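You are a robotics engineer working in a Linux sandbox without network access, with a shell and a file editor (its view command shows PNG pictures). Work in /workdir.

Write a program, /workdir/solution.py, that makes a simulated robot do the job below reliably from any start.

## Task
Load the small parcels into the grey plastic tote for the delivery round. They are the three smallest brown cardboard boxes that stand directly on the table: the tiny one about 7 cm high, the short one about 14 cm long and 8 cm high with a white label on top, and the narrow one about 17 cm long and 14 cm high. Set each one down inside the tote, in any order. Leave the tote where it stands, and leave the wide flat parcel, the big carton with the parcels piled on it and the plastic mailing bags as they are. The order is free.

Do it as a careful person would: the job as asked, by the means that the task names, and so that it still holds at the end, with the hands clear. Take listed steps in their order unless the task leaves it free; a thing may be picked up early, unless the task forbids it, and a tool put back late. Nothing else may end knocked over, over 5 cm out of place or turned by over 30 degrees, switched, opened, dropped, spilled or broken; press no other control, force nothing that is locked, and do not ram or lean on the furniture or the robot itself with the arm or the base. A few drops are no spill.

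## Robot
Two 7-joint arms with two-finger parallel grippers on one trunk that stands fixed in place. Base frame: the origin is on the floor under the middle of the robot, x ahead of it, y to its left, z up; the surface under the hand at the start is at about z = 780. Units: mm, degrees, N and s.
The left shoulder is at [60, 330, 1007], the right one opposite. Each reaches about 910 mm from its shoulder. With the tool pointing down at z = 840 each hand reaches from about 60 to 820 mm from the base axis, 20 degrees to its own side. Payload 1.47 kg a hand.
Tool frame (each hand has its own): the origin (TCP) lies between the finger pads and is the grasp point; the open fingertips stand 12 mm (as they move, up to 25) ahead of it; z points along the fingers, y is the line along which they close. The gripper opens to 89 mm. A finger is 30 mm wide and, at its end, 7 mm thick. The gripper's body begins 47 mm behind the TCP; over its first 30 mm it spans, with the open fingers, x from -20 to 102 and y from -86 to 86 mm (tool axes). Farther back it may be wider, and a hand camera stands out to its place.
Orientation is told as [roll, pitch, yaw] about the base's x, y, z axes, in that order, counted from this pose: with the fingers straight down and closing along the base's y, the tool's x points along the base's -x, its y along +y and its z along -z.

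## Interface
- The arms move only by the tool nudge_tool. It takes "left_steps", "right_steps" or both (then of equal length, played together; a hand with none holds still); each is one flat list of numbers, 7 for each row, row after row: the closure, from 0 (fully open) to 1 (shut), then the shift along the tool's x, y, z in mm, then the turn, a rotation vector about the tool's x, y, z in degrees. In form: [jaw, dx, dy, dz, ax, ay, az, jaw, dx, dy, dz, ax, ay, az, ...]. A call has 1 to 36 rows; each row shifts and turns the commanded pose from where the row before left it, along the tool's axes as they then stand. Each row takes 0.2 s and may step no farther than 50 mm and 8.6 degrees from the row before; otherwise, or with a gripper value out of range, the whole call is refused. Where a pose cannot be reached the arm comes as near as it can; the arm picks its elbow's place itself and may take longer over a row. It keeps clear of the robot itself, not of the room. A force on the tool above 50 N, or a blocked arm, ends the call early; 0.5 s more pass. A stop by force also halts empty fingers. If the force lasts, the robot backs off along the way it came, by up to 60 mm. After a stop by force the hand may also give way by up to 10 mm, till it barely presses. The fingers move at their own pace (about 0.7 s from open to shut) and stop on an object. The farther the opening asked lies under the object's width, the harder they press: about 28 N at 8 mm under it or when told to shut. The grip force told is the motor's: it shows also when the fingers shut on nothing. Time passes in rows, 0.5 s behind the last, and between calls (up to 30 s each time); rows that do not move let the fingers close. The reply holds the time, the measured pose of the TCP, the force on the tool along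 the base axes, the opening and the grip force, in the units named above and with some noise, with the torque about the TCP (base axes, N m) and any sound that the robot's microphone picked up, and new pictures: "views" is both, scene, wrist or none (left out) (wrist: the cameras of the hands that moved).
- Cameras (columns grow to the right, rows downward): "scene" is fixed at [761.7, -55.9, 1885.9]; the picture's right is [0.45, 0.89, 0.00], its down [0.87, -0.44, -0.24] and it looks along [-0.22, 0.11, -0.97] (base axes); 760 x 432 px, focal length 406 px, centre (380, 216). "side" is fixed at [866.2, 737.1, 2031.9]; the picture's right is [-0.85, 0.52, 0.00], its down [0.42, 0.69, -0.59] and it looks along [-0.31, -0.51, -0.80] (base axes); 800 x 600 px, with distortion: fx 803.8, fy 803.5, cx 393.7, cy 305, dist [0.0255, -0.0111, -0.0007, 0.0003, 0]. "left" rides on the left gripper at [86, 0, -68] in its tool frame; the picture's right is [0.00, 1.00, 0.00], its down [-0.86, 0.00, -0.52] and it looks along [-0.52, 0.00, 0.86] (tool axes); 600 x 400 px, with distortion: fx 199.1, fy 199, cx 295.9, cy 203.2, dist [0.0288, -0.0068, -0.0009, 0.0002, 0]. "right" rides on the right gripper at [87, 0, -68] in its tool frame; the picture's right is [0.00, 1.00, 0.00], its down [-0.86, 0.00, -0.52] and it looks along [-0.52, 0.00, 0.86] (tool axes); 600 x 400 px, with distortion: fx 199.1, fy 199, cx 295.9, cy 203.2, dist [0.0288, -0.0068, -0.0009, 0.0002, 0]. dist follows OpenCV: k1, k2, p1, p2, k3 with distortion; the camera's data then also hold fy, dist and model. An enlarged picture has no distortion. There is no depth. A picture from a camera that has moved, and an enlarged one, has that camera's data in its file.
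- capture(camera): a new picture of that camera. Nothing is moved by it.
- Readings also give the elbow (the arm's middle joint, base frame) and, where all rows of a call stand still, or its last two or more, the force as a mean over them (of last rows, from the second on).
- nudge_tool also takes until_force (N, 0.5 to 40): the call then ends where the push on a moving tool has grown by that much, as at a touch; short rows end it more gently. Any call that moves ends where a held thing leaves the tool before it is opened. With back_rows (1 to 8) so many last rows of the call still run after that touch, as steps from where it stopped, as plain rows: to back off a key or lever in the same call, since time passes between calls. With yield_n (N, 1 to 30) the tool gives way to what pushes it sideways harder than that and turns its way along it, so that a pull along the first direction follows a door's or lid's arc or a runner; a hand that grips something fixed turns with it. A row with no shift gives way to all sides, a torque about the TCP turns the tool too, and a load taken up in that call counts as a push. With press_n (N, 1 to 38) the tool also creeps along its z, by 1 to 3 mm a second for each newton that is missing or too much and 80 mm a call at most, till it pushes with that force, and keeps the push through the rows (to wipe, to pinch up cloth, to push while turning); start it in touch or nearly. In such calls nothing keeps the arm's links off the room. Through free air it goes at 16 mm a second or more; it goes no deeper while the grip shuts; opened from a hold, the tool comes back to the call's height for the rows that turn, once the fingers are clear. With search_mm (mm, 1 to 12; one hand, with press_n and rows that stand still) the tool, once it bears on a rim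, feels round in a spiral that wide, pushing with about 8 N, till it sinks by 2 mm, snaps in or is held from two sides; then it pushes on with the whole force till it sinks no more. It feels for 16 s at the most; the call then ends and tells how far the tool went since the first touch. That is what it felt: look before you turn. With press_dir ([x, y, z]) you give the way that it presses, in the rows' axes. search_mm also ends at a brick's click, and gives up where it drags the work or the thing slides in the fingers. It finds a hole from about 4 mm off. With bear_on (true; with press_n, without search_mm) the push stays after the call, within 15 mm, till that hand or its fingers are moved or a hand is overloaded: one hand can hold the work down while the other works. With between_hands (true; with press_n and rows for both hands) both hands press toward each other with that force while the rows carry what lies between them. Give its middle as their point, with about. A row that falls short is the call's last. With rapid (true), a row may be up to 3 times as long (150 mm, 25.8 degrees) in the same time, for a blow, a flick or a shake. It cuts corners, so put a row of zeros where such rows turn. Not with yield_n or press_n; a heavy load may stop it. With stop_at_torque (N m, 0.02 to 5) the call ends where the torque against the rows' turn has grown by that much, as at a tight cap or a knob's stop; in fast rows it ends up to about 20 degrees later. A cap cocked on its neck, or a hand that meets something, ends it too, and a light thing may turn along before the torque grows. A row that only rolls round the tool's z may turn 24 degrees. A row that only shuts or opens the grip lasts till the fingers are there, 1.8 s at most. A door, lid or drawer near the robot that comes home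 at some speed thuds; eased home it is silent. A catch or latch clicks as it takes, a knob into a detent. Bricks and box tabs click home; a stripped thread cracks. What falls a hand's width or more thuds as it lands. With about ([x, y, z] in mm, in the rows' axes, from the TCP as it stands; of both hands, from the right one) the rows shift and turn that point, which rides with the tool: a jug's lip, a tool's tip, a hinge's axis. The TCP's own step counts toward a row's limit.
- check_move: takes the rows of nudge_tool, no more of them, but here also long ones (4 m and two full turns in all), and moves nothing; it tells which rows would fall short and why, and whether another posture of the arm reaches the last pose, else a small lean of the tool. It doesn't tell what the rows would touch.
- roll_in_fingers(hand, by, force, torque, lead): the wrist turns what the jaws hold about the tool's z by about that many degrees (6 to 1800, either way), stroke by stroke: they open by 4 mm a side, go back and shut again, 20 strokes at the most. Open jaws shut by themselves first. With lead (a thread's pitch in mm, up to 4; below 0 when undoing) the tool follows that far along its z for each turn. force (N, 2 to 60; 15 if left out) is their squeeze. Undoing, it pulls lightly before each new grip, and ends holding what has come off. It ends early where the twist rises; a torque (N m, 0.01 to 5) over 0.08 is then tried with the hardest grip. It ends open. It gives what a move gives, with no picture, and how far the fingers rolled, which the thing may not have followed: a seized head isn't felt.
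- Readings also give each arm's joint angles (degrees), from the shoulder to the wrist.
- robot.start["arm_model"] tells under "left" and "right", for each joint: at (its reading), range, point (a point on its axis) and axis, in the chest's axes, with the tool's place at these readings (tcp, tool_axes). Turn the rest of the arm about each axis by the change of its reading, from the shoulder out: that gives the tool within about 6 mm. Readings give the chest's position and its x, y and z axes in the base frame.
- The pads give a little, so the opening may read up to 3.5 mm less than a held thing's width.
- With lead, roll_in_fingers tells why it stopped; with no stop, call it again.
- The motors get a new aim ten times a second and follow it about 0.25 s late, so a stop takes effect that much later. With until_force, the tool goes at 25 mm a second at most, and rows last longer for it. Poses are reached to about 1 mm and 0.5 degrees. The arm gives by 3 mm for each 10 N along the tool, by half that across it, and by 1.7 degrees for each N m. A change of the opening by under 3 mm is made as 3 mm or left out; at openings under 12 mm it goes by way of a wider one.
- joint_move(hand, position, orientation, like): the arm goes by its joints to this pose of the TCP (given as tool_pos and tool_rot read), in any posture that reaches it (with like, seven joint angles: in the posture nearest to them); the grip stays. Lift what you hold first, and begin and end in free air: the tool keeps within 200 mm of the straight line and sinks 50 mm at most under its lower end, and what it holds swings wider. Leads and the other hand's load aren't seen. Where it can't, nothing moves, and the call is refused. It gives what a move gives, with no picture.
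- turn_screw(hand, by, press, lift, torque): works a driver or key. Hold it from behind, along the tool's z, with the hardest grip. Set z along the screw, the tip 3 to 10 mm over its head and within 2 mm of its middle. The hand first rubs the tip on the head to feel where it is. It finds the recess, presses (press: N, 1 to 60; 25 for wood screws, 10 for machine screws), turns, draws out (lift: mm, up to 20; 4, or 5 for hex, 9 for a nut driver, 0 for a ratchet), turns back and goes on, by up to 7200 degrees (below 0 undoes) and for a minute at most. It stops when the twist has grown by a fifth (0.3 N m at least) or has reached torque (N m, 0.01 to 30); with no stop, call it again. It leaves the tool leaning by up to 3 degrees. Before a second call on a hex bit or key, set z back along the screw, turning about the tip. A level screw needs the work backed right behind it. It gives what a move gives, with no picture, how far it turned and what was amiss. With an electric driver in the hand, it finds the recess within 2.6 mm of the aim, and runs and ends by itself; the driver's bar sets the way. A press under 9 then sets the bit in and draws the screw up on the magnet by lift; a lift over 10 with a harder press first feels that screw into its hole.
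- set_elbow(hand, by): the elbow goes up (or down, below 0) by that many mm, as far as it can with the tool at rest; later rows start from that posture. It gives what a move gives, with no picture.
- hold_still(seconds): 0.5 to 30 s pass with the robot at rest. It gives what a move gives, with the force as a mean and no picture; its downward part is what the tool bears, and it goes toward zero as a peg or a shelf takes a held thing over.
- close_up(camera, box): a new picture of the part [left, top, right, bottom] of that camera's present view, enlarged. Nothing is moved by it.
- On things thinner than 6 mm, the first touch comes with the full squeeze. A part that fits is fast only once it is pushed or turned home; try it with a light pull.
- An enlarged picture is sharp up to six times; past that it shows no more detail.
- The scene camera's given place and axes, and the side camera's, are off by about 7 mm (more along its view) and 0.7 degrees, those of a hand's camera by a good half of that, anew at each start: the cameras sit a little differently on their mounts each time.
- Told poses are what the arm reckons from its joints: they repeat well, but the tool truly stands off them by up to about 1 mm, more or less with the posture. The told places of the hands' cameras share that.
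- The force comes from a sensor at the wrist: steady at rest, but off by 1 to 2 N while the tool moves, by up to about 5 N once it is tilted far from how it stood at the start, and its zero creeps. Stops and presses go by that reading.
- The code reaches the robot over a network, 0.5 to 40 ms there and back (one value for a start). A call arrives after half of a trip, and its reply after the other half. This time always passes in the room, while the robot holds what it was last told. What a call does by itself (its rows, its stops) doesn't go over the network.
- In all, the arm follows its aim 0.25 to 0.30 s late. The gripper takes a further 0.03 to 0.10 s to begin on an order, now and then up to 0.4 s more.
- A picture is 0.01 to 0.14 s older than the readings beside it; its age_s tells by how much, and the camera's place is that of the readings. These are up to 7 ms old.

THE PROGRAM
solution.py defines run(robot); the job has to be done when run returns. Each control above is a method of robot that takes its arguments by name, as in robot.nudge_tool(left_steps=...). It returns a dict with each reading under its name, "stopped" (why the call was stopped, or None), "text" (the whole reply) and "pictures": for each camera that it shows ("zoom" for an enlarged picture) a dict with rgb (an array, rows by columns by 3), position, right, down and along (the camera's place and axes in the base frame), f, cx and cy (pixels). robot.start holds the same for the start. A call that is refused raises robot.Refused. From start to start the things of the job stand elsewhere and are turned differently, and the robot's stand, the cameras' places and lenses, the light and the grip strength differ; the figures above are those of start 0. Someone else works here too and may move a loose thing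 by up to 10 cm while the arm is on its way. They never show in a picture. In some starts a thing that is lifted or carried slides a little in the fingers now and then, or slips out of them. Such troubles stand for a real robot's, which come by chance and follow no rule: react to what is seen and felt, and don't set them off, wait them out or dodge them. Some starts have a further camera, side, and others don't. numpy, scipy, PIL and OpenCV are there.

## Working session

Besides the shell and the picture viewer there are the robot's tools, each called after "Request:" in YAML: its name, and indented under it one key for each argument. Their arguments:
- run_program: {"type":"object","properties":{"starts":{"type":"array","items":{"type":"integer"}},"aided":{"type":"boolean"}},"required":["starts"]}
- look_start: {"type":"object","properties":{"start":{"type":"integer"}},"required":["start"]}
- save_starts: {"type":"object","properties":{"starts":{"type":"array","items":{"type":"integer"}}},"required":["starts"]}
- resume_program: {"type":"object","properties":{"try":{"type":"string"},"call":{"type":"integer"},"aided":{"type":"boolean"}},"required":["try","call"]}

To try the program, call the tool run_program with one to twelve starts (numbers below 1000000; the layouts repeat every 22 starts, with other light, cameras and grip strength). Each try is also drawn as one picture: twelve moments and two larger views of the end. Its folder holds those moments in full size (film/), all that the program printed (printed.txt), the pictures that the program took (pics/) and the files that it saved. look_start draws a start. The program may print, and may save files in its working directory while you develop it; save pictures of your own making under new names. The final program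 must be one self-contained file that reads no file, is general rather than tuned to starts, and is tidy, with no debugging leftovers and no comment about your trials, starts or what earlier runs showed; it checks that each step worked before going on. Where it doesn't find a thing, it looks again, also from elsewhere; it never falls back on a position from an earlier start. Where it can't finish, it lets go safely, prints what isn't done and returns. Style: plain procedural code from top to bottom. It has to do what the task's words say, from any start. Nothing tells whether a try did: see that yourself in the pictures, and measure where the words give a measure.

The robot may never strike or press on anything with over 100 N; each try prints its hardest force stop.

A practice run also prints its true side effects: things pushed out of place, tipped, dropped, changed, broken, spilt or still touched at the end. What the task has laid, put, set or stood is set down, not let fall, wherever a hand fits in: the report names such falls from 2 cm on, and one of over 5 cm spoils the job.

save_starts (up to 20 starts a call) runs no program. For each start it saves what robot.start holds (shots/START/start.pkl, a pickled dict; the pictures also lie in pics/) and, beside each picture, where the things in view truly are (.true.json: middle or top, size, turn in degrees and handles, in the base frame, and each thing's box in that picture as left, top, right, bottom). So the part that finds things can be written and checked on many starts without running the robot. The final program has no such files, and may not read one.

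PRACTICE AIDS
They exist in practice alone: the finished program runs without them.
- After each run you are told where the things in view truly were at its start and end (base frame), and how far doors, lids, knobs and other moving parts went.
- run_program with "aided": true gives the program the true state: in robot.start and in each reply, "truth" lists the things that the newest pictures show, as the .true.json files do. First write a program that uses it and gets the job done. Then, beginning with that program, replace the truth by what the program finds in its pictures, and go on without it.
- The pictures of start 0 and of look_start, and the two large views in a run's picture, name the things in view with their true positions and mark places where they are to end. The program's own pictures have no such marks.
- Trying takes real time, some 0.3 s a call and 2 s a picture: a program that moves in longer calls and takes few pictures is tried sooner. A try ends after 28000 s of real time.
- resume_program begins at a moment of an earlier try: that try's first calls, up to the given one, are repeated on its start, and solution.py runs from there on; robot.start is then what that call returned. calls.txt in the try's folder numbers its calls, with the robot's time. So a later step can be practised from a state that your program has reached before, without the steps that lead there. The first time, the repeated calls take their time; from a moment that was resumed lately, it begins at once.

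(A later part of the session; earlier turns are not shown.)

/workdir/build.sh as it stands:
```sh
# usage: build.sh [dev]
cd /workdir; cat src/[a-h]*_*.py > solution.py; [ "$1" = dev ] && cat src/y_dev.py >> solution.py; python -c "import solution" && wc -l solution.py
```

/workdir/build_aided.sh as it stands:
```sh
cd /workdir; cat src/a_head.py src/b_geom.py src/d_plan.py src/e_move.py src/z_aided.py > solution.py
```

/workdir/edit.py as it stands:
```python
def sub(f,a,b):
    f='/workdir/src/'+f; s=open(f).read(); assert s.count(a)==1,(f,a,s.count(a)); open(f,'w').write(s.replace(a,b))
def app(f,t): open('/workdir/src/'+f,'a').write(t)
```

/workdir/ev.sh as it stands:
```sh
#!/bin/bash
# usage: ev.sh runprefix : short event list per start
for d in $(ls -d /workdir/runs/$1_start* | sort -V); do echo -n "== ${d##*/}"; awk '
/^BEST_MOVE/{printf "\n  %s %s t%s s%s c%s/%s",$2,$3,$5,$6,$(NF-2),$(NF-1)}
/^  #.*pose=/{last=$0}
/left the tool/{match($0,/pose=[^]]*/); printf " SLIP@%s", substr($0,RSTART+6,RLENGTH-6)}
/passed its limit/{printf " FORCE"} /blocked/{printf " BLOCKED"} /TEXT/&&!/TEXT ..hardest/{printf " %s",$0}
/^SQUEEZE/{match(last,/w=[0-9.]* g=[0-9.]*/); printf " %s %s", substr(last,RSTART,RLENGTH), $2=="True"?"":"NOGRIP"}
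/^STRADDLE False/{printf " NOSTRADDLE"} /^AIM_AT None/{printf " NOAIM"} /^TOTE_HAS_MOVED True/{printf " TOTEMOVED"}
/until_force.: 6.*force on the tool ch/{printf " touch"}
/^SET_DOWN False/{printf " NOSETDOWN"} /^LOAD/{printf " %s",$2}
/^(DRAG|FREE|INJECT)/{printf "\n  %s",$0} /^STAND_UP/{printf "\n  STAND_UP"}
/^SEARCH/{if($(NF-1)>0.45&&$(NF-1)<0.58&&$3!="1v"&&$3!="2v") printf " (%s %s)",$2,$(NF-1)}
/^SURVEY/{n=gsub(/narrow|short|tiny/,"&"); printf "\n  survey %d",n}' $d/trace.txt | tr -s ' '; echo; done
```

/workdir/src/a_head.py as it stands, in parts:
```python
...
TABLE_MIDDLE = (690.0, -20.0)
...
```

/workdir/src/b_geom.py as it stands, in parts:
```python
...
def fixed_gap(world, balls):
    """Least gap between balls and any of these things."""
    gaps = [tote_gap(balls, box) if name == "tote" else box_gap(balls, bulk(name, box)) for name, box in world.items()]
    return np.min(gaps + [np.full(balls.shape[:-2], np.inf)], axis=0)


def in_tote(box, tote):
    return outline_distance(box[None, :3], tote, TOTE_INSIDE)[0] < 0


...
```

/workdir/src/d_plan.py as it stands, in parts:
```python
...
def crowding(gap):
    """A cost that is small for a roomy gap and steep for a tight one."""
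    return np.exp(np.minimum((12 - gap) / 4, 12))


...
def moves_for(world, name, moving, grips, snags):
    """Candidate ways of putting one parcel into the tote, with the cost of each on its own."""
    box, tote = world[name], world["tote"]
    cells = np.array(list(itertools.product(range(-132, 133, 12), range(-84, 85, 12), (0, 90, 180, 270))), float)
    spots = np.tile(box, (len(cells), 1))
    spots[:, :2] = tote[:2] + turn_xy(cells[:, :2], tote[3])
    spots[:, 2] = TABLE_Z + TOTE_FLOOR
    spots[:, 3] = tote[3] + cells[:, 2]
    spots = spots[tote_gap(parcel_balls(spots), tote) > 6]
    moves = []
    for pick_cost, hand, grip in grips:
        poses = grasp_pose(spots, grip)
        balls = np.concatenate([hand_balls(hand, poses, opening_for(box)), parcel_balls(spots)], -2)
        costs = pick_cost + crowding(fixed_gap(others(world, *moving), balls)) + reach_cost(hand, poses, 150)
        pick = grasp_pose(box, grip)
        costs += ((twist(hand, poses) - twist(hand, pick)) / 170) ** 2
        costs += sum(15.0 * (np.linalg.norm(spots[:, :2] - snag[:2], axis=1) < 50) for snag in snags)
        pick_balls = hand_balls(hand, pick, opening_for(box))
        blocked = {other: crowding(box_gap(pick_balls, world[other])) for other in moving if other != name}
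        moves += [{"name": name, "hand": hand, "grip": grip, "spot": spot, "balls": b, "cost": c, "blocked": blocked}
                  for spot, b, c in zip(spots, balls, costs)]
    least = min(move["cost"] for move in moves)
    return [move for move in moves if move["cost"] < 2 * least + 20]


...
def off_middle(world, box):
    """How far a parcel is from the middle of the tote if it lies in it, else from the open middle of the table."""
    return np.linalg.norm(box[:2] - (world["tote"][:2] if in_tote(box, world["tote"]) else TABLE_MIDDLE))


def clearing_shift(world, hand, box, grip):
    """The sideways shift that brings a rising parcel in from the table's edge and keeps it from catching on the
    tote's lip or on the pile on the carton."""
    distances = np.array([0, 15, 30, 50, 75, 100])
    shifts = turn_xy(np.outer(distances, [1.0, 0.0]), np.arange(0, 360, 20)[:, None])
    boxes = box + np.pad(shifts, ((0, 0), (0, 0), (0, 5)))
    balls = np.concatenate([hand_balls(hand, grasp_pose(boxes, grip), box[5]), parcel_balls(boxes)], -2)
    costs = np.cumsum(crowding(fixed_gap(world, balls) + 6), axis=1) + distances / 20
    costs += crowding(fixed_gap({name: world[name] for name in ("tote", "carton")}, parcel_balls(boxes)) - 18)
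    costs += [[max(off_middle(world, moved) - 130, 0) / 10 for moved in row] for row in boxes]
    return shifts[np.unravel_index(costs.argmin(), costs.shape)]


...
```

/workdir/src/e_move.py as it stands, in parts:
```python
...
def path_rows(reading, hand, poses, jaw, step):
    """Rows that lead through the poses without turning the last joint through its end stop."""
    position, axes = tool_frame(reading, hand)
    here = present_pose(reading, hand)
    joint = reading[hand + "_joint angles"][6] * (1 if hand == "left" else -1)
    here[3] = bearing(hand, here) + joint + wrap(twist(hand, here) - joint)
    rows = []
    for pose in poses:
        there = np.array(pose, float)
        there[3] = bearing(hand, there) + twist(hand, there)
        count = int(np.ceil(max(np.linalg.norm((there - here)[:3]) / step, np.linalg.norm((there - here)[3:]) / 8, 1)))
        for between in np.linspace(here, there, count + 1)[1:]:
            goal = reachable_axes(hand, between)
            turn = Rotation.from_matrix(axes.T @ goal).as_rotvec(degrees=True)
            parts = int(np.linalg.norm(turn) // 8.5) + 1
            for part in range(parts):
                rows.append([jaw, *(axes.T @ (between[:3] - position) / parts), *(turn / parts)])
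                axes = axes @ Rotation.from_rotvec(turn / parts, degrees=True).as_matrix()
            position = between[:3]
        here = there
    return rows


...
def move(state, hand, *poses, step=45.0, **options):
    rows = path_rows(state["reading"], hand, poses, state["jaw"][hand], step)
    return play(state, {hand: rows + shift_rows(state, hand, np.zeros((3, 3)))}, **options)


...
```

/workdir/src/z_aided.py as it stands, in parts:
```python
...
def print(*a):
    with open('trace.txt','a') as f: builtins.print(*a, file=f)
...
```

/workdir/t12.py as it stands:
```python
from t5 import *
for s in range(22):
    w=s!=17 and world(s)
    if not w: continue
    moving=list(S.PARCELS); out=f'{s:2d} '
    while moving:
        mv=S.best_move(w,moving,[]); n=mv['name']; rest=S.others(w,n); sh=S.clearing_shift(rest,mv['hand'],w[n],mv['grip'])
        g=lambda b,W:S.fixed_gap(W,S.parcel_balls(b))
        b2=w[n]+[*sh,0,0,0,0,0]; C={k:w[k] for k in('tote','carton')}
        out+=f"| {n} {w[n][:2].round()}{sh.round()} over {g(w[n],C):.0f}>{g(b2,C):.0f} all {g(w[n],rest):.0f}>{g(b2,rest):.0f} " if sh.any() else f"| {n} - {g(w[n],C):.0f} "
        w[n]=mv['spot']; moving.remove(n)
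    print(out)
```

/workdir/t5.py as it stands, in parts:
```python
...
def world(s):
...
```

View /workdir/start0/pics/000_side.png

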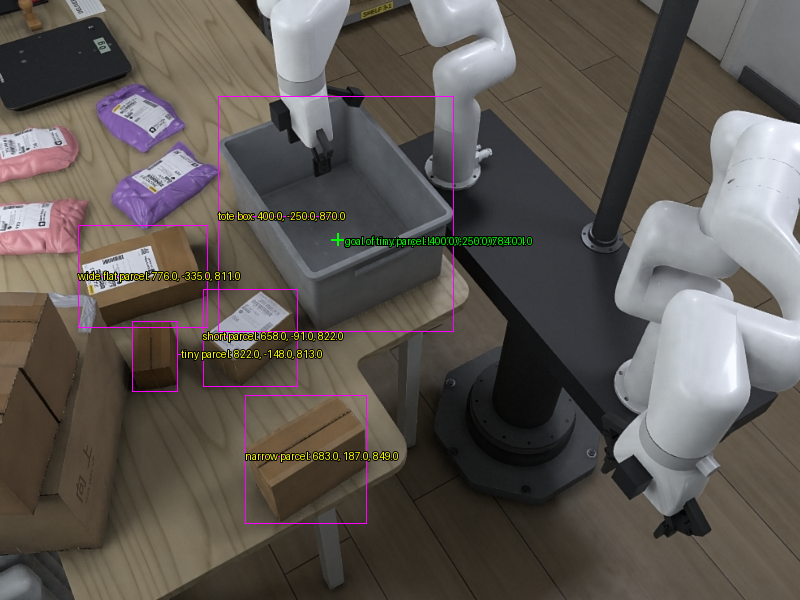

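View /workdir/tops.png

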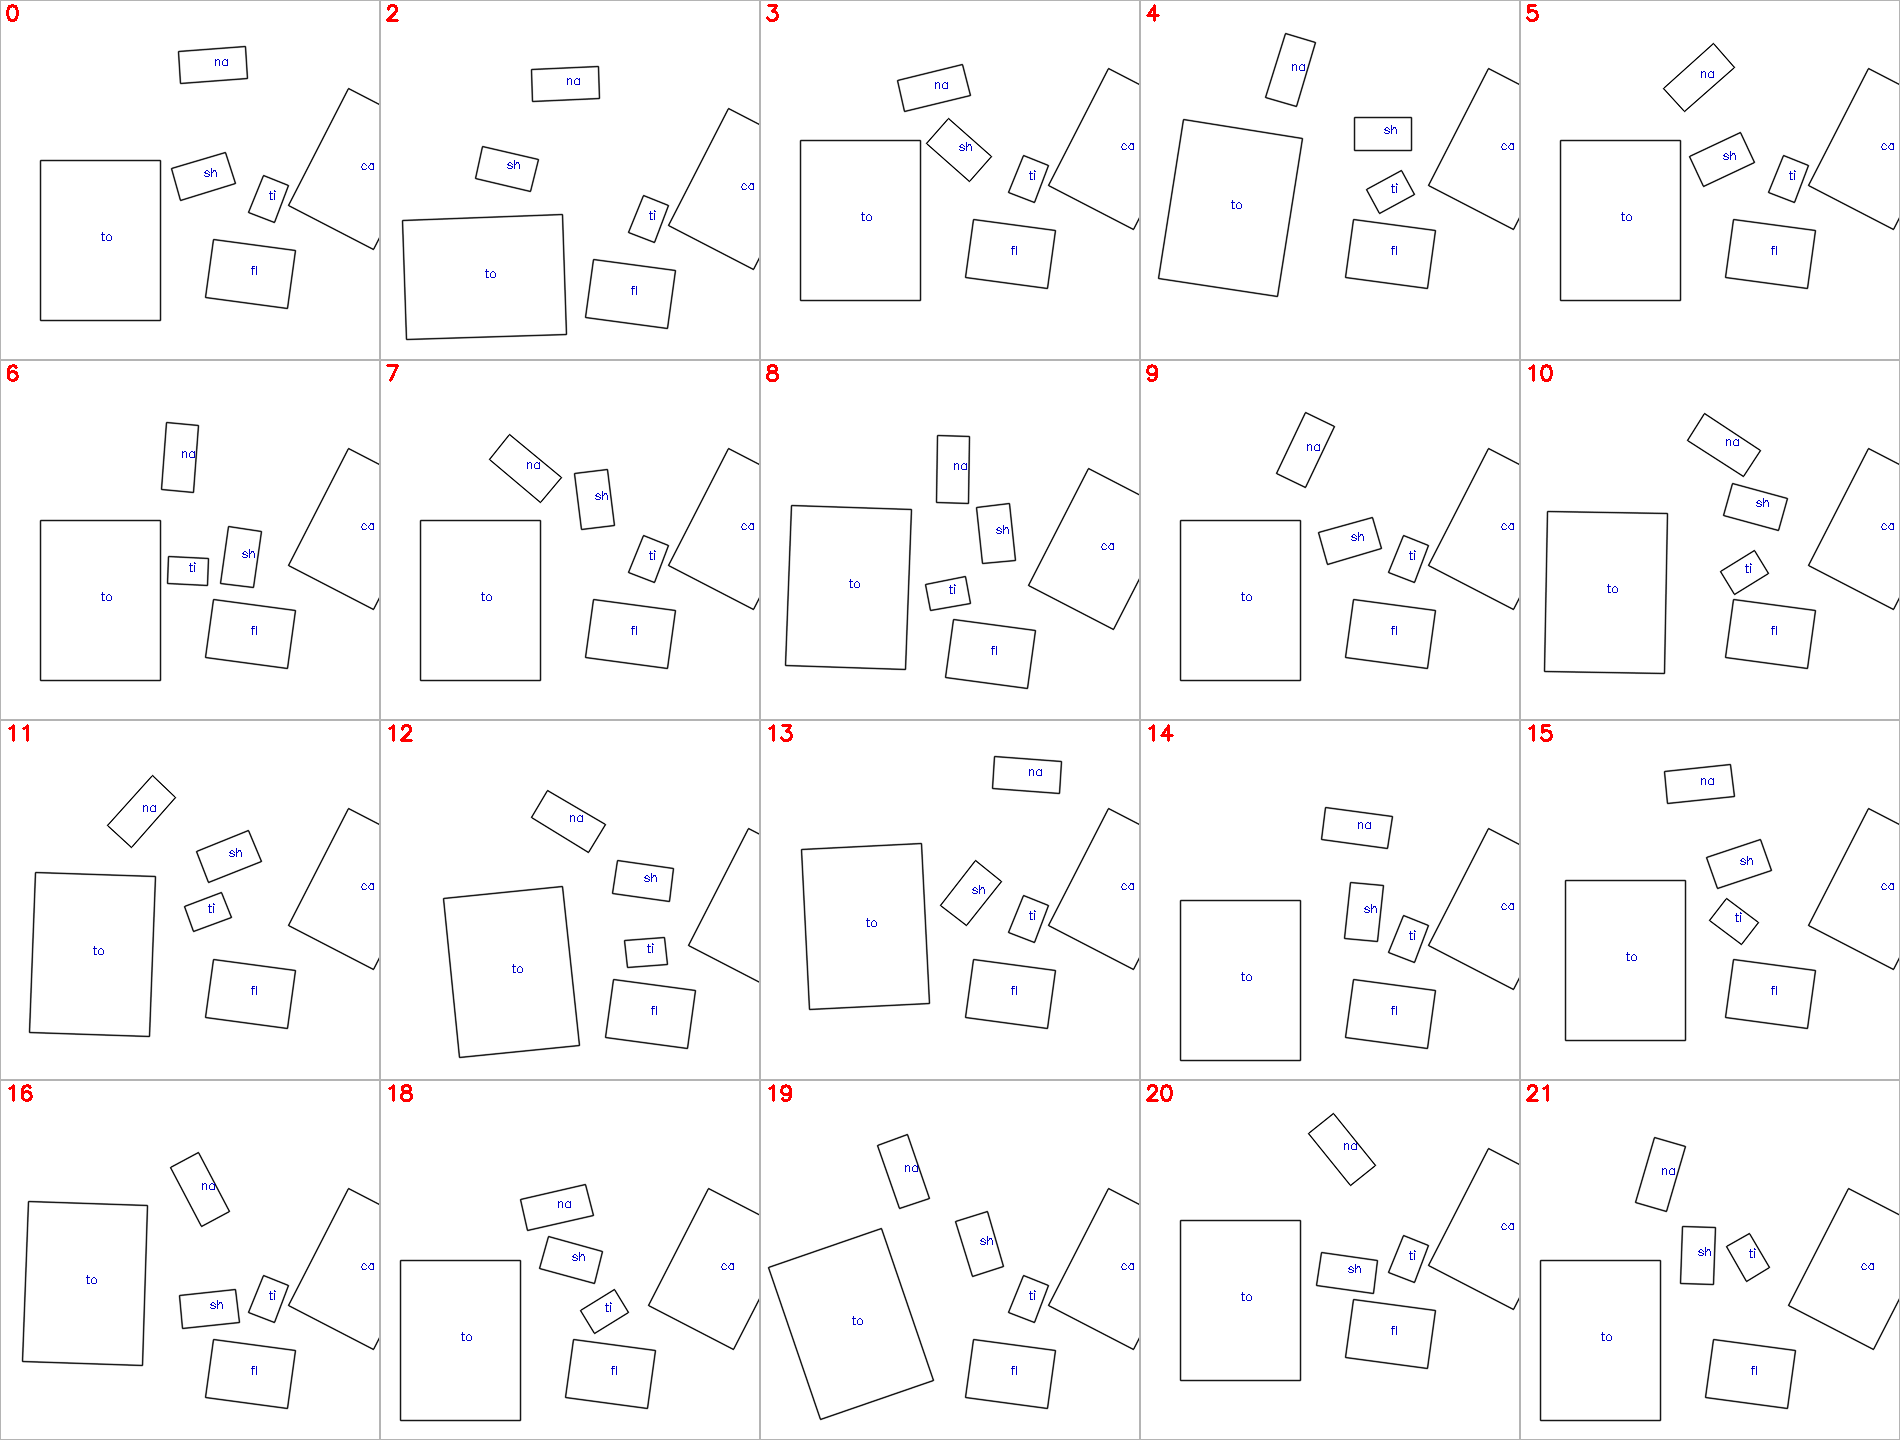

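```bash
cd /workdir && python - <<'E'
from edit import *
sub('d_plan.py','''    costs += [[max(off_middle(world, moved) - 130, 0) / 10 for moved in row] for row in boxes]
''','''    toward_edges = np.maximum((boxes[..., :2] - TABLE_MIDDLE) * [-1, 1], 0)
    costs += np.maximum(np.linalg.norm(toward_edges, axis=-1) - 130, 0) / 10 * (not in_tote(box, world["tote"]))
''')
sub('d_plan.py','''crowding(fixed_gap(world, balls) + 6), axis=1)''','''crowding(fixed_gap(world, balls)), axis=1)''')
sub('d_plan.py','''brings a rising parcel in from the table's edge and keeps it from catching on the
    tote's lip''','''brings a rising parcel in from the table's near and left edges and keeps it from
    catching on the tote's lip''')
E
sed -n 117,133p src/d_plan.py; python t12.py
```

```text
def clearing_shift(world, hand, box, grip):
    """The sideways shift that brings a rising parcel in from the table's near and left edges and keeps it from
    catching on the tote's lip or on the pile on the carton."""
    distances = np.array([0, 15, 30, 50, 75, 100])
    shifts = turn_xy(np.outer(distances, [1.0, 0.0]), np.arange(0, 360, 20)[:, None])
    boxes = box + np.pad(shifts, ((0, 0), (0, 0), (0, 5)))
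    balls = np.concatenate([hand_balls(hand, grasp_pose(boxes, grip), box[5]), parcel_balls(boxes)], -2)
    costs = np.cumsum(crowding(fixed_gap(world, balls)), axis=1) + distances / 20
    costs += crowding(fixed_gap({name: world[name] for name in ("tote", "carton")}, parcel_balls(boxes)) - 18)
    toward_edges = np.maximum((boxes[..., :2] - TABLE_MIDDLE) * [-1, 1], 0)
    costs += np.maximum(np.linalg.norm(toward_edges, axis=-1) - 130, 0) / 10 * (not in_tote(box, world["tote"]))
    return shifts[np.unravel_index(costs.argmin(), costs.shape)]


def keeps_off_the_edge(world, before, after):
 0 | tiny [ 822. -148.][-30.   0.] over 14>43 all 14>30 | short [658. -91.][15.  0.] over 28>43 all 28>43 | narrow [683. 187.][ 13. -74.] over 198>134 all 198>134 
 2 | tiny [ 822. -198.][-30.   0.] over 14>43 all 14>43 | short [467. -72.][94. 34.] over 60>93 all 60>83 | narrow [614. 140.][  9. -49.] over 284>235 all 284>235 
 3 | tiny [822. -98.][-28.  10.] over 14>44 all 14>44 | short [647. -25.][15.  0.] over 16>31 all 16>31 | narrow [584. 130.][ 38. -32.] over 71>39 all 71>39 
 4 | short - 75 | tiny - 37 | narrow [527. 175.][ 77. -64.] over 77>36 all 77>36 
 5 | short [655. -49.][15.  0.] over 23>38 all 23>38 | tiny [822. -98.][-28.  10.] over 14>44 all 14>44 | narrow [598. 156.][ 38. -65.] over 71>42 all 71>42 
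 6 | short - 75 | tiny [ 620. -178.][15.  0.] over 18>33 all 18>33 | narrow [600. 107.][ 23. -19.] over 77>63 all 77>63 
 7 | tiny [ 822. -148.][-28.  10.] over 14>44 all 14>44 | short - 100 | narrow [513.  79.][ 70. -26.] over 44>62 all 44>62 
 8 | short - 56 | tiny - 43 | narrow - 65 
 9 | short - 45 | tiny [ 822. -148.][-28.  10.] over 14>44 all 14>44 | narrow [564. 125.][ 57. -48.] over 83>62 all 83>62 
10 | tiny - 98 | narrow [660. 137.][ 11. -10.] over 180>179 all 23>16 | short - 104 
11 | tiny - 75 | short - 121 | narrow [504. 121.][ 94. -34.] over 72>52 all 72>52 
12 | tiny - 54 | short - 91 | narrow - 108 
13 | short - 40 | tiny [ 822. -148.][-28.  10.] over 14>44 all 14>44 | narrow [818. 212.][-17. -98.] over 123>94 all 123>94 
14 | tiny [ 822. -198.][-23. -19.] over 14>29 all 14>24 | short - 110 | narrow - 161 
15 | tiny - 61 | short - 69 | narrow [598. 190.][ 50. -87.] over 191>105 all 191>105 
16 | short - 86 | tiny [ 822. -198.][-30.   0.] over 14>43 all 14>43 | narrow - 94 
18 | short - 49 | tiny - 48 | narrow - 76 
19 | tiny [ 822. -198.][-30.   0.] over 14>43 all 14>30 | short - 141 | narrow [508. 121.][ 77. -64.] over 66>108 all 66>108 
20 | short - 42 | tiny [822. -98.][-28.  10.] over 14>44 all 14>44 | narrow [655. 176.][ 13. -74.] over 153>116 all 153>116 
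21 | tiny - 82 | short - 50 | narrow [501. 114.][ 77. -64.] over 123>82 all 123>82 
```

```bash
cd /workdir && ./build.sh dev
```

```text
1200 solution.py
```

Request:
run_program:
  starts: [120,121,123,124,125,129,131,132,135,136,139,178]

```text
start 120: the program ran to its end; ended at 264 s after 91 calls; force stops 0; side effects: none; picture: runs/019_start120/film.png
truly, at the start (base frame, mm): narrow parcel middle [660.0, 137.0, 849.0], turned 57.0 degrees; tote top [365.0, -231.0, 784.0], turned 89.0 degrees; short parcel middle [739.0, -17.0, 822.0], turned 75.0 degrees; tiny parcel middle [711.0, -181.0, 813.0], turned 31.0 degrees; tote box middle [365.0, -231.0, 870.0], turned 89.0 degrees; wide flat parcel middle [776.0, -335.0, 811.0], turned -98.0 degrees; mailing bag middle [647.0, -575.0, 795.0], turned -70.0 degrees; right elastic cord middle [426.0, 731.0, 744.0]
truly, at the end (base frame, mm): narrow parcel middle [368.0, -159.0, 853.0], turned 88.0 degrees; tote top [365.0, -231.0, 784.0], turned 89.0 degrees; short parcel middle [400.0, -327.0, 826.0], turned -2.0 degrees; tiny parcel middle [294.0, -252.0, 817.0], turned -2.0 degrees
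All three parcels are set down in the tote.

start 121: the program ran to its end; ended at 257 s after 91 calls; force stops 0; side effects: none; picture: runs/019_start121/film.png
truly, at the start (base frame, mm): narrow parcel middle [504.0, 121.0, 849.0], turned -42.0 degrees; tote top [381.0, -237.0, 784.0], turned 88.0 degrees; short parcel middle [722.0, 9.0, 822.0], turned -68.0 degrees; tiny parcel middle [669.0, -130.0, 813.0], turned 20.0 degrees; tote box middle [381.0, -237.0, 870.0], turned 88.0 degrees
truly, at the end (base frame, mm): narrow parcel middle [422.0, -151.0, 853.0], turned -2.0 degrees; tote top [381.0, -237.0, 784.0], turned 88.0 degrees; short parcel middle [393.0, -308.0, 826.0], turned -92.0 degrees; tiny parcel middle [326.0, -174.0, 817.0], turned -2.0 degrees
All three parcels are set down in the tote.

start 123: the program ran to its end; ended at 336 s after 118 calls; force stops 0; side effects: none; picture: runs/019_start123/film.png
truly, at the start (base frame, mm): narrow parcel middle [818.0, 212.0, 849.0], turned -94.0 degrees; tote top [415.0, -166.0, 784.0], turned 93.0 degrees; short parcel middle [678.0, -83.0, 822.0], turned 142.0 degrees; tiny parcel middle [822.0, -148.0, 813.0], turned -111.0 degrees; tote box middle [415.0, -166.0, 870.0], turned 93.0 degrees; right elastic cord middle [426.0, 731.0, 744.0]
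truly, at the end (base frame, mm): narrow parcel middle [450.0, -149.0, 853.0], turned -88.0 degrees; tote top [415.0, -166.0, 784.0], turned 93.0 degrees; short parcel middle [434.0, -246.0, 826.0], turned 93.0 degrees; tiny parcel middle [435.0, -42.0, 817.0], turned -87.0 degrees
All three parcels are set down in the tote.

start 124: the program ran to its end; ended at 345 s after 115 calls; force stops 0; side effects: none; picture: runs/019_start124/film.png
truly, at the start (base frame, mm): narrow parcel middle [692.0, 80.0, 849.0], turned 82.0 degrees; tote top [400.0, -300.0, 784.0], turned -90.0 degrees; short parcel middle [709.0, -130.0, 822.0], turned -6.0 degrees; tiny parcel middle [822.0, -198.0, 813.0], turned -111.0 degrees; tote box middle [400.0, -300.0, 870.0], turned -90.0 degrees; right elastic cord middle [426.0, 681.0, 744.0]; wide flat parcel middle [776.0, -385.0, 811.0], turned -98.0 degrees
truly, at the end (base frame, mm): narrow parcel middle [398.0, -312.0, 853.0], turned 90.0 degrees; tote top [400.0, -300.0, 784.0], turned -90.0 degrees; short parcel middle [412.0, -215.0, 826.0], turned -90.0 degrees; tiny parcel middle [363.0, -419.0, 817.0], turned 90.0 degrees
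All three parcels are set down in the tote.

start 125: the program ran to its end; ended at 418 s after 146 calls; force stops 0; side effects: none; picture: runs/019_start125/film.png
truly, at the start (base frame, mm): narrow parcel middle [598.0, 190.0, 849.0], turned 96.0 degrees; tote top [414.0, -250.0, 784.0], turned -90.0 degrees; short parcel middle [698.0, -10.0, 822.0], turned 109.0 degrees; tiny parcel middle [685.0, -154.0, 813.0], turned 143.0 degrees; tote box middle [414.0, -250.0, 870.0], turned -90.0 degrees; right elastic cord middle [426.0, 731.0, 744.0]
truly, at the end (base frame, mm): narrow parcel middle [450.0, -179.0, 853.0], turned 0.0 degrees; tote top [414.0, -250.0, 784.0], turned -90.0 degrees; short parcel middle [378.0, -322.0, 826.0], turned 89.0 degrees; tiny parcel middle [355.0, -165.0, 817.0], turned 179.0 degrees
All three parcels are set down in the tote.

start 129: the program ran to its end; ended at 257 s after 90 calls; force stops 0; side effects: none; picture: runs/019_start129/film.png
truly, at the start (base frame, mm): narrow parcel middle [508.0, 121.0, 849.0], turned -161.0 degrees; tote top [378.0, -260.0, 784.0], turned 109.0 degrees; short parcel middle [699.0, -60.0, 822.0], turned -163.0 degrees; tiny parcel middle [822.0, -198.0, 813.0], turned -111.0 degrees; tote box middle [378.0, -260.0, 870.0], turned 109.0 degrees
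truly, at the end (base frame, mm): narrow parcel middle [341.0, -260.0, 853.0], turned 109.0 degrees; tote top [378.0, -260.0, 784.0], turned 109.0 degrees; short parcel middle [360.0, -354.0, 826.0], turned 108.0 degrees; tiny parcel middle [306.0, -157.0, 817.0], turned -71.0 degrees
All three parcels are set down in the tote.

start 131: the program ran to its end; ended at 271 s after 93 calls; force stops 0; side effects: none; picture: runs/019_start131/film.png
truly, at the start (base frame, mm): narrow parcel middle [501.0, 114.0, 849.0], turned -16.0 degrees; tote top [350.0, -300.0, 784.0], turned -90.0 degrees; short parcel middle [594.0, -88.0, 822.0], turned -2.0 degrees; tiny parcel middle [720.0, -93.0, 813.0], turned -60.0 degrees; tote box middle [350.0, -300.0, 870.0], turned -90.0 degrees; wide flat parcel middle [726.0, -385.0, 811.0], turned -98.0 degrees
truly, at the end (base frame, mm): narrow parcel middle [390.0, -373.0, 853.0], turned 0.0 degrees; tote top [350.0, -300.0, 784.0], turned -90.0 degrees; short parcel middle [315.0, -228.0, 826.0], turned -89.0 degrees; tiny parcel middle [279.0, -383.0, 817.0], turned -180.0 degrees
All three parcels are set down in the tote.

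start 132: the program ran to its end; ended at 266 s after 92 calls; force stops 0; side effects: none; picture: runs/019_start132/film.png
truly, at the start (base frame, mm): narrow parcel middle [683.0, 187.0, 849.0], turned 94.0 degrees; tote top [400.0, -250.0, 784.0], turned -90.0 degrees; short parcel middle [658.0, -91.0, 822.0], turned -73.0 degrees; tiny parcel middle [822.0, -148.0, 813.0], turned -111.0 degrees; tote box middle [400.0, -250.0, 870.0], turned -90.0 degrees; right elastic cord middle [426.0, 731.0, 744.0]; wide flat parcel middle [776.0, -335.0, 811.0], turned -98.0 degrees
truly, at the end (base frame, mm): narrow parcel middle [366.0, -237.0, 853.0], turned 90.0 degrees; tote top [400.0, -250.0, 784.0], turned -90.0 degrees; short parcel middle [413.0, -333.0, 826.0], turned -90.0 degrees; tiny parcel middle [365.0, -128.0, 817.0], turned -90.0 degrees
All three parcels are set down in the tote.

start 135: the program ran to its end; ended at 257 s after 91 calls; force stops 0; side effects: none; picture: runs/019_start135/film.png
truly, at the start (base frame, mm): narrow parcel middle [584.0, 130.0, 849.0], turned -76.0 degrees; tote top [400.0, -200.0, 784.0], turned -90.0 degrees; short parcel middle [647.0, -25.0, 822.0], turned 49.0 degrees; tiny parcel middle [822.0, -98.0, 813.0], turned -111.0 degrees; tote box middle [400.0, -200.0, 870.0], turned -90.0 degrees
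truly, at the end (base frame, mm): narrow parcel middle [414.0, -188.0, 853.0], turned -90.0 degrees; tote top [400.0, -200.0, 784.0], turned -90.0 degrees; short parcel middle [353.0, -283.0, 826.0], turned 90.0 degrees; tiny parcel middle [365.0, -78.0, 817.0], turned -90.0 degrees
All three parcels are set down in the tote.

start 136: the program ran to its end; ended at 255 s after 90 calls; force stops 0; side effects: none; picture: runs/019_start136/film.png
truly, at the start (base frame, mm): narrow parcel middle [527.0, 175.0, 849.0], turned 163.0 degrees; tote top [376.0, -171.0, 784.0], turned 81.0 degrees; short parcel middle [758.0, 16.0, 822.0], turned -90.0 degrees; tiny parcel middle [776.0, -130.0, 813.0], turned 29.0 degrees; tote box middle [376.0, -171.0, 870.0], turned 81.0 degrees; wide flat parcel middle [776.0, -285.0, 811.0], turned -98.0 degrees
truly, at the end (base frame, mm): narrow parcel middle [352.0, -82.0, 853.0], turned 82.0 degrees; tote top [376.0, -171.0, 784.0], turned 81.0 degrees; short parcel middle [411.0, -262.0, 826.0], turned -99.0 degrees; tiny parcel middle [344.0, -166.0, 817.0], turned 172.0 degrees
All three parcels are set down in the tote.

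start 139: the program ran to its end; ended at 261 s after 90 calls; force stops 0; side effects: none; picture: runs/019_start139/film.png
truly, at the start (base frame, mm): narrow parcel middle [513.0, 79.0, 849.0], turned -130.0 degrees; tote top [400.0, -250.0, 784.0], turned -90.0 degrees; short parcel middle [686.0, 1.0, 822.0], turned 7.0 degrees; tiny parcel middle [822.0, -148.0, 813.0], turned -111.0 degrees; tote box middle [400.0, -250.0, 870.0], turned -90.0 degrees
truly, at the end (base frame, mm): narrow parcel middle [365.0, -239.0, 853.0], turned -90.0 degrees; tote top [400.0, -250.0, 784.0], turned -90.0 degrees; short parcel middle [366.0, -335.0, 826.0], turned -90.0 degrees; tiny parcel middle [366.0, -132.0, 817.0], turned -90.0 degrees
All three parcels are set down in the tote.

start 178: the program ran to its end; ended at 484 s after 169 calls; force stops 0; side effects: none; picture: runs/019_start178/film.png
truly, at the start (base frame, mm): narrow parcel middle [614.0, 140.0, 849.0], turned 93.0 degrees; tote top [411.0, -343.0, 784.0], turned 2.0 degrees; short parcel middle [467.0, -72.0, 822.0], turned 77.0 degrees; tiny parcel middle [822.0, -198.0, 813.0], turned -111.0 degrees; tote box middle [411.0, -343.0, 870.0], turned 2.0 degrees; right elastic cord middle [426.0, 681.0, 744.0]
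truly, at the end (base frame, mm): narrow parcel middle [496.0, -371.0, 853.0], turned 92.0 degrees; tote top [411.0, -343.0, 784.0], turned 2.0 degrees; short parcel middle [340.0, -341.0, 826.0], turned 2.0 degrees; tiny parcel middle [470.0, -263.0, 817.0], turned -88.0 degrees; tote box middle [411.0, -343.0, 870.0], turned 2.0 degrees
All three parcels are set down in the tote.
```

```bash
cd /workdir && cp -r src bak/src_1740 && ./ev.sh 019
```

```text
== 019_start120
 survey 3
 tiny right t0.0, s-9.0] c2.3/0 w=68.1 g=20.8 True
 narrow left t0.0, s0.0] c0.3/0 w=79.9 g=21.1 True
 short left t20.0, s0.0] c3.4/0 w=82.1 g=9.1 True
 survey 3
== 019_start121
 survey 3
 tiny right t0.0, s0.0] c0.9/0 w=67.9 g=16.4 True
 short right t10.0, s0.0] c0.9/0 w=81.5 g=14.1 True
 narrow left t0.0, s0.0] c3.0/0 w=80.0 g=16.6 True
 survey 3
== 019_start123
 survey 3
 short right t0.0, s0.0] c1.3/0 w=82.0 g=12.2 SLIP@676.7, -82.6, 976.6, 51.2, 0.1 False
 survey 3
 short right t0.0, s0.0] c1.3/0 w=82.0 g=11.5 True
 tiny right t35.0, s27.0] c7.8/0 w=68.0 g=18.8 True
 narrow left t20.0, s0.0] c2.4/0 w=80.0 g=16.7 True (narrow 0.56)
 survey 3
== 019_start124
 survey 3
 tiny right t35.0, s27.0] c7.9/0 w=68.0 g=18.3 True
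 short right t0.0, s0.0] c0.3/0 w=81.6 g=16.6 SLIP@708.9, -130.1, 1097.1, 83.3, 3.8 TEXT ['heard: thud'] False
 survey 3
 short right t0.0, s0.0] c1.5/0 w=81.9 g=11.1 True
 narrow right t25.0, s0.0] c2.2/0 w=80.0 g=16.6 True
 survey 3
== 019_start125
 survey 3
 tiny right t0.0, s0.0] c0.9/0 w=68.0 g=18.5 SLIP@685.1, -154.4, 1080.4, -37.5, 1.3 TEXT ['heard: thud'] False
 survey 3
 tiny right t0.0, s0.0] c0.9/0 w=68.0 g=16.6 SLIP@698.2, -163.1, 1051.9, -41.6, 1.2 TEXT ['heard: thud'] False
 survey 3
 tiny right t0.0, s0.0] c0.9/0 w=68.0 g=18.7 True
 short right t5.0, s0.0] c0.4/0 w=81.4 g=16.2 True
 narrow left t0.0, s0.0] c3.7/0 w=79.9 g=16.9 True
 survey 3
== 019_start129
 survey 3
 tiny right t30.0, s27.0] c6.7/0 w=68.0 g=16.5 True
 short right t0.0, s0.0] c1.4/0 w=81.6 g=13.7 True
 narrow right t0.0, s0.0] c2.2/0 w=79.9 g=17.8 True (tiny 0.51)
 survey 3
== 019_start131
 survey 3
 tiny right t0.0, s-9.0] c2.8/0 w=68.1 g=16.8 True
 short left t0.0, s-12.8] c0.8/0 w=81.7 g=15.6 True
 narrow right t0.0, s0.0] c2.2/0 w=80.0 g=16.3 True
 survey 3
== 019_start132
 survey 3
 tiny right t35.0, s27.0] c7.5/0 w=68.4 g=21.9 True
 short right t0.0, s0.0] c1.2/0 w=81.5 g=11.7 True
 narrow left t0.0, s0.0] c3.1/0 w=80.0 g=21.5 True (tiny 0.57)
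 survey 3
== 019_start135
 survey 3
 tiny right t35.0, s27.0] c7.0/0 w=68.0 g=16.9 True
 short right t0.0, s0.0] c1.4/0 w=81.6 g=16.5 True
 narrow left t0.0, s0.0] c1.9/0 w=80.0 g=16.6 True
 survey 3
== 019_start136
 survey 3
 tiny right t15.0, s0.0] c2.9/0 w=68.0 g=16.7 True
 short right t25.0, s0.0] c4.0/0 w=81.5 g=14.5 True
 narrow left t0.0, s0.0] c1.9/0 w=80.5 g=16.5 True
 survey 3
== 019_start139
 survey 3
 short right t10.0, s0.0] c2.1/0 w=81.2 g=16.8 True
 tiny right t35.0, s27.0] c7.8/0 w=68.0 g=18.4 True
 narrow right t0.0, s0.0] c2.7/0 w=80.0 g=16.9 True
 survey 3
== 019_start178
 survey 3
 tiny right t30.0, s27.0] c7.9/0 w=68.4 g=18.0 True
 short right t0.0, s0.0] c0.1/0 w=81.9 g=12.0 SLIP@561.6, -37.4, 954.3, -12.5, 0.2 False (short 0.51)
 survey 3
 short right t0.0, s0.0] c0.1/0 w=81.6 g=14.2 SLIP@566.1, -39.9, 1096.7, -12.7, -0.1 TEXT ['heard: thud'] False (short 0.49)
 survey 3
 short right t0.0, s0.0] c0.1/0 w=81.6 g=15.2 True
 narrow right t15.0, s0.0] c2.8/0 w=80.1 g=16.9 SLIP@638.4, 96.3, 1158.0, 3.8, 24.9 TEXT ['heard: thud'] False (narrow 0.57)
 survey 3
 narrow right t30.0, s0.0] c4.0/0 w=80.1 g=17.2 True
 survey 3
```

```bash
cd /workdir && ./build.sh && (python -m pyflakes solution.py || true) && awk 'length>120{print FILENAME": "FNR": "length}' solution.py | wc -l && awk '{if(length>m)m=length}END{print m}' solution.py && python - <<'E'
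import ast,re
src=open('solution.py').read(); t=ast.parse(src)
names=[n.name for n in t.body if isinstance(n,ast.FunctionDef)]
for n in t.body:
    if isinstance(n,ast.Assign):
        for tg in n.targets:
            names+= [e.id for e in ast.walk(tg) if isinstance(e,ast.Name)]
for n in names:
    c=len(re.findall(r'\b'+n+r'\b',src))
    if c<2: print('unused',n)
# unused args / locals
for f in [n for n in ast.walk(t) if isinstance(n,ast.FunctionDef)]:
    loads={e.id for e in ast.walk(f) if isinstance(e,ast.Name) and isinstance(e.ctx,ast.Load)}
    stores={e.id for e in ast.walk(f) if isinstance(e,ast.Name) and isinstance(e.ctx,ast.Store)}|{a.arg for a in f.args.args}
    for s in stores-loads-{'_'}: print(f.name,'unused',s)
    for s in stores & set(names): print(f.name,'shadows',s)
print(len(names))
E
```

```text
1158 solution.py
7
127
moves_for shadows move
path_rows unused part
146
python3.13: No module named pyflakes
```

View /workdir/runs/019_start178/film.png

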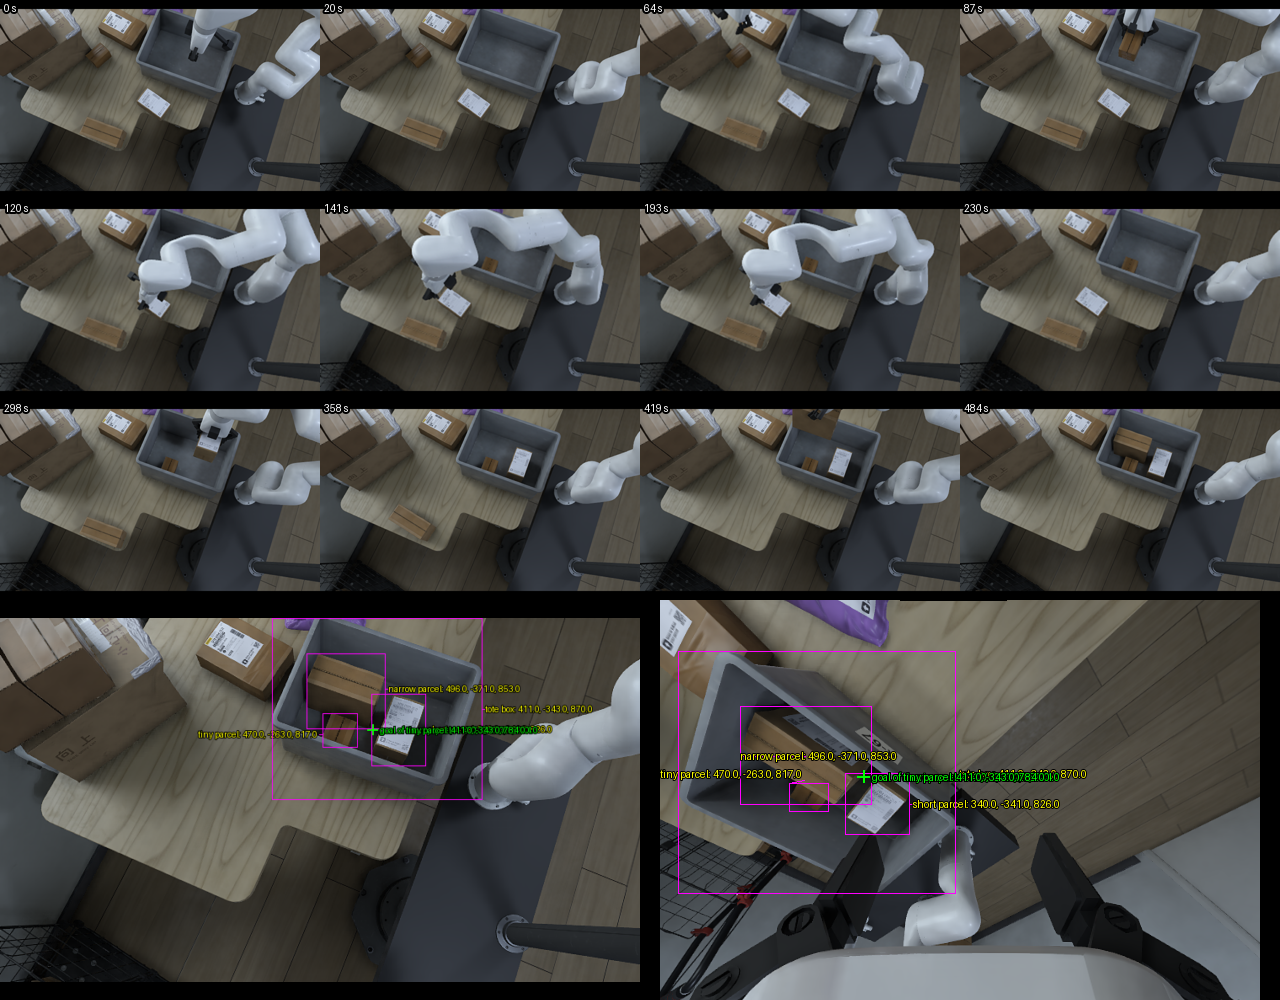

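```bash
cd /workdir && awk 'length>120{print FILENAME": "FNR": "$0}' src/[a-h]*_*.py; python - <<'E'
from edit import *
sub('d_plan.py','''    least = min(move["cost"] for move in moves)
    return [move for move in moves if move["cost"] < 2 * least + 20]''','''    least = min(m["cost"] for m in moves)
    return [m for m in moves if m["cost"] < 2 * least + 20]''')
sub('e_move.py','for part in range(parts):','for _ in range(parts):')
E
head -5 src/a_head.py; cat edit.py
```

```text
src/a_head.py: 36: FURTHER_LOOKOUTS = [(300, -330, 1170, 30, 25), (560, -450, 1170, -20, 30), (640, -150, 1150, 0, 20), (450, -60, 1150, 60, 25)]
src/c1_see.py: 125:             match, weight = edge_match(view, (lines - errors[:, None, None]) @ view["tool"][1].T + view["tool"][0], width)
src/c2_find.py: 64:         marks = rectangle(*(LABEL_SIZE / size[:2] / shrink[:2])) if name == "short" else rectangle(0.9, 2 / size[1])[::2]
src/c2_find.py: 109:     boxes, _ = climb(lambda b: likeness(views, name, shape, b, "wide"), np.array(starts), unit, (spacing / 2, spacing / 4))
src/d_plan.py: 100:     """For each heading and tilt, the poses that put an edge of the shut fingertips (1: on the camera's side) on the points."""
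src/h_job.py: 33:         play(state, {hand: shift_rows(state, hand, np.tile(side * apart, (4, 1))) for hand, side in zip(paths, (1, -1))})
src/h_job.py: 101:         trouble = "fell into the tote and was not set down again" if is_loaded(world, name) else "is not seen in the tote"
import collections
import contextlib
import itertools

import cv2
def sub(f,a,b):
    f='/workdir/src/'+f; s=open(f).read(); assert s.count(a)==1,(f,a,s.count(a)); open(f,'w').write(s.replace(a,b))
def app(f,t): open('/workdir/src/'+f,'a').write(t)
```

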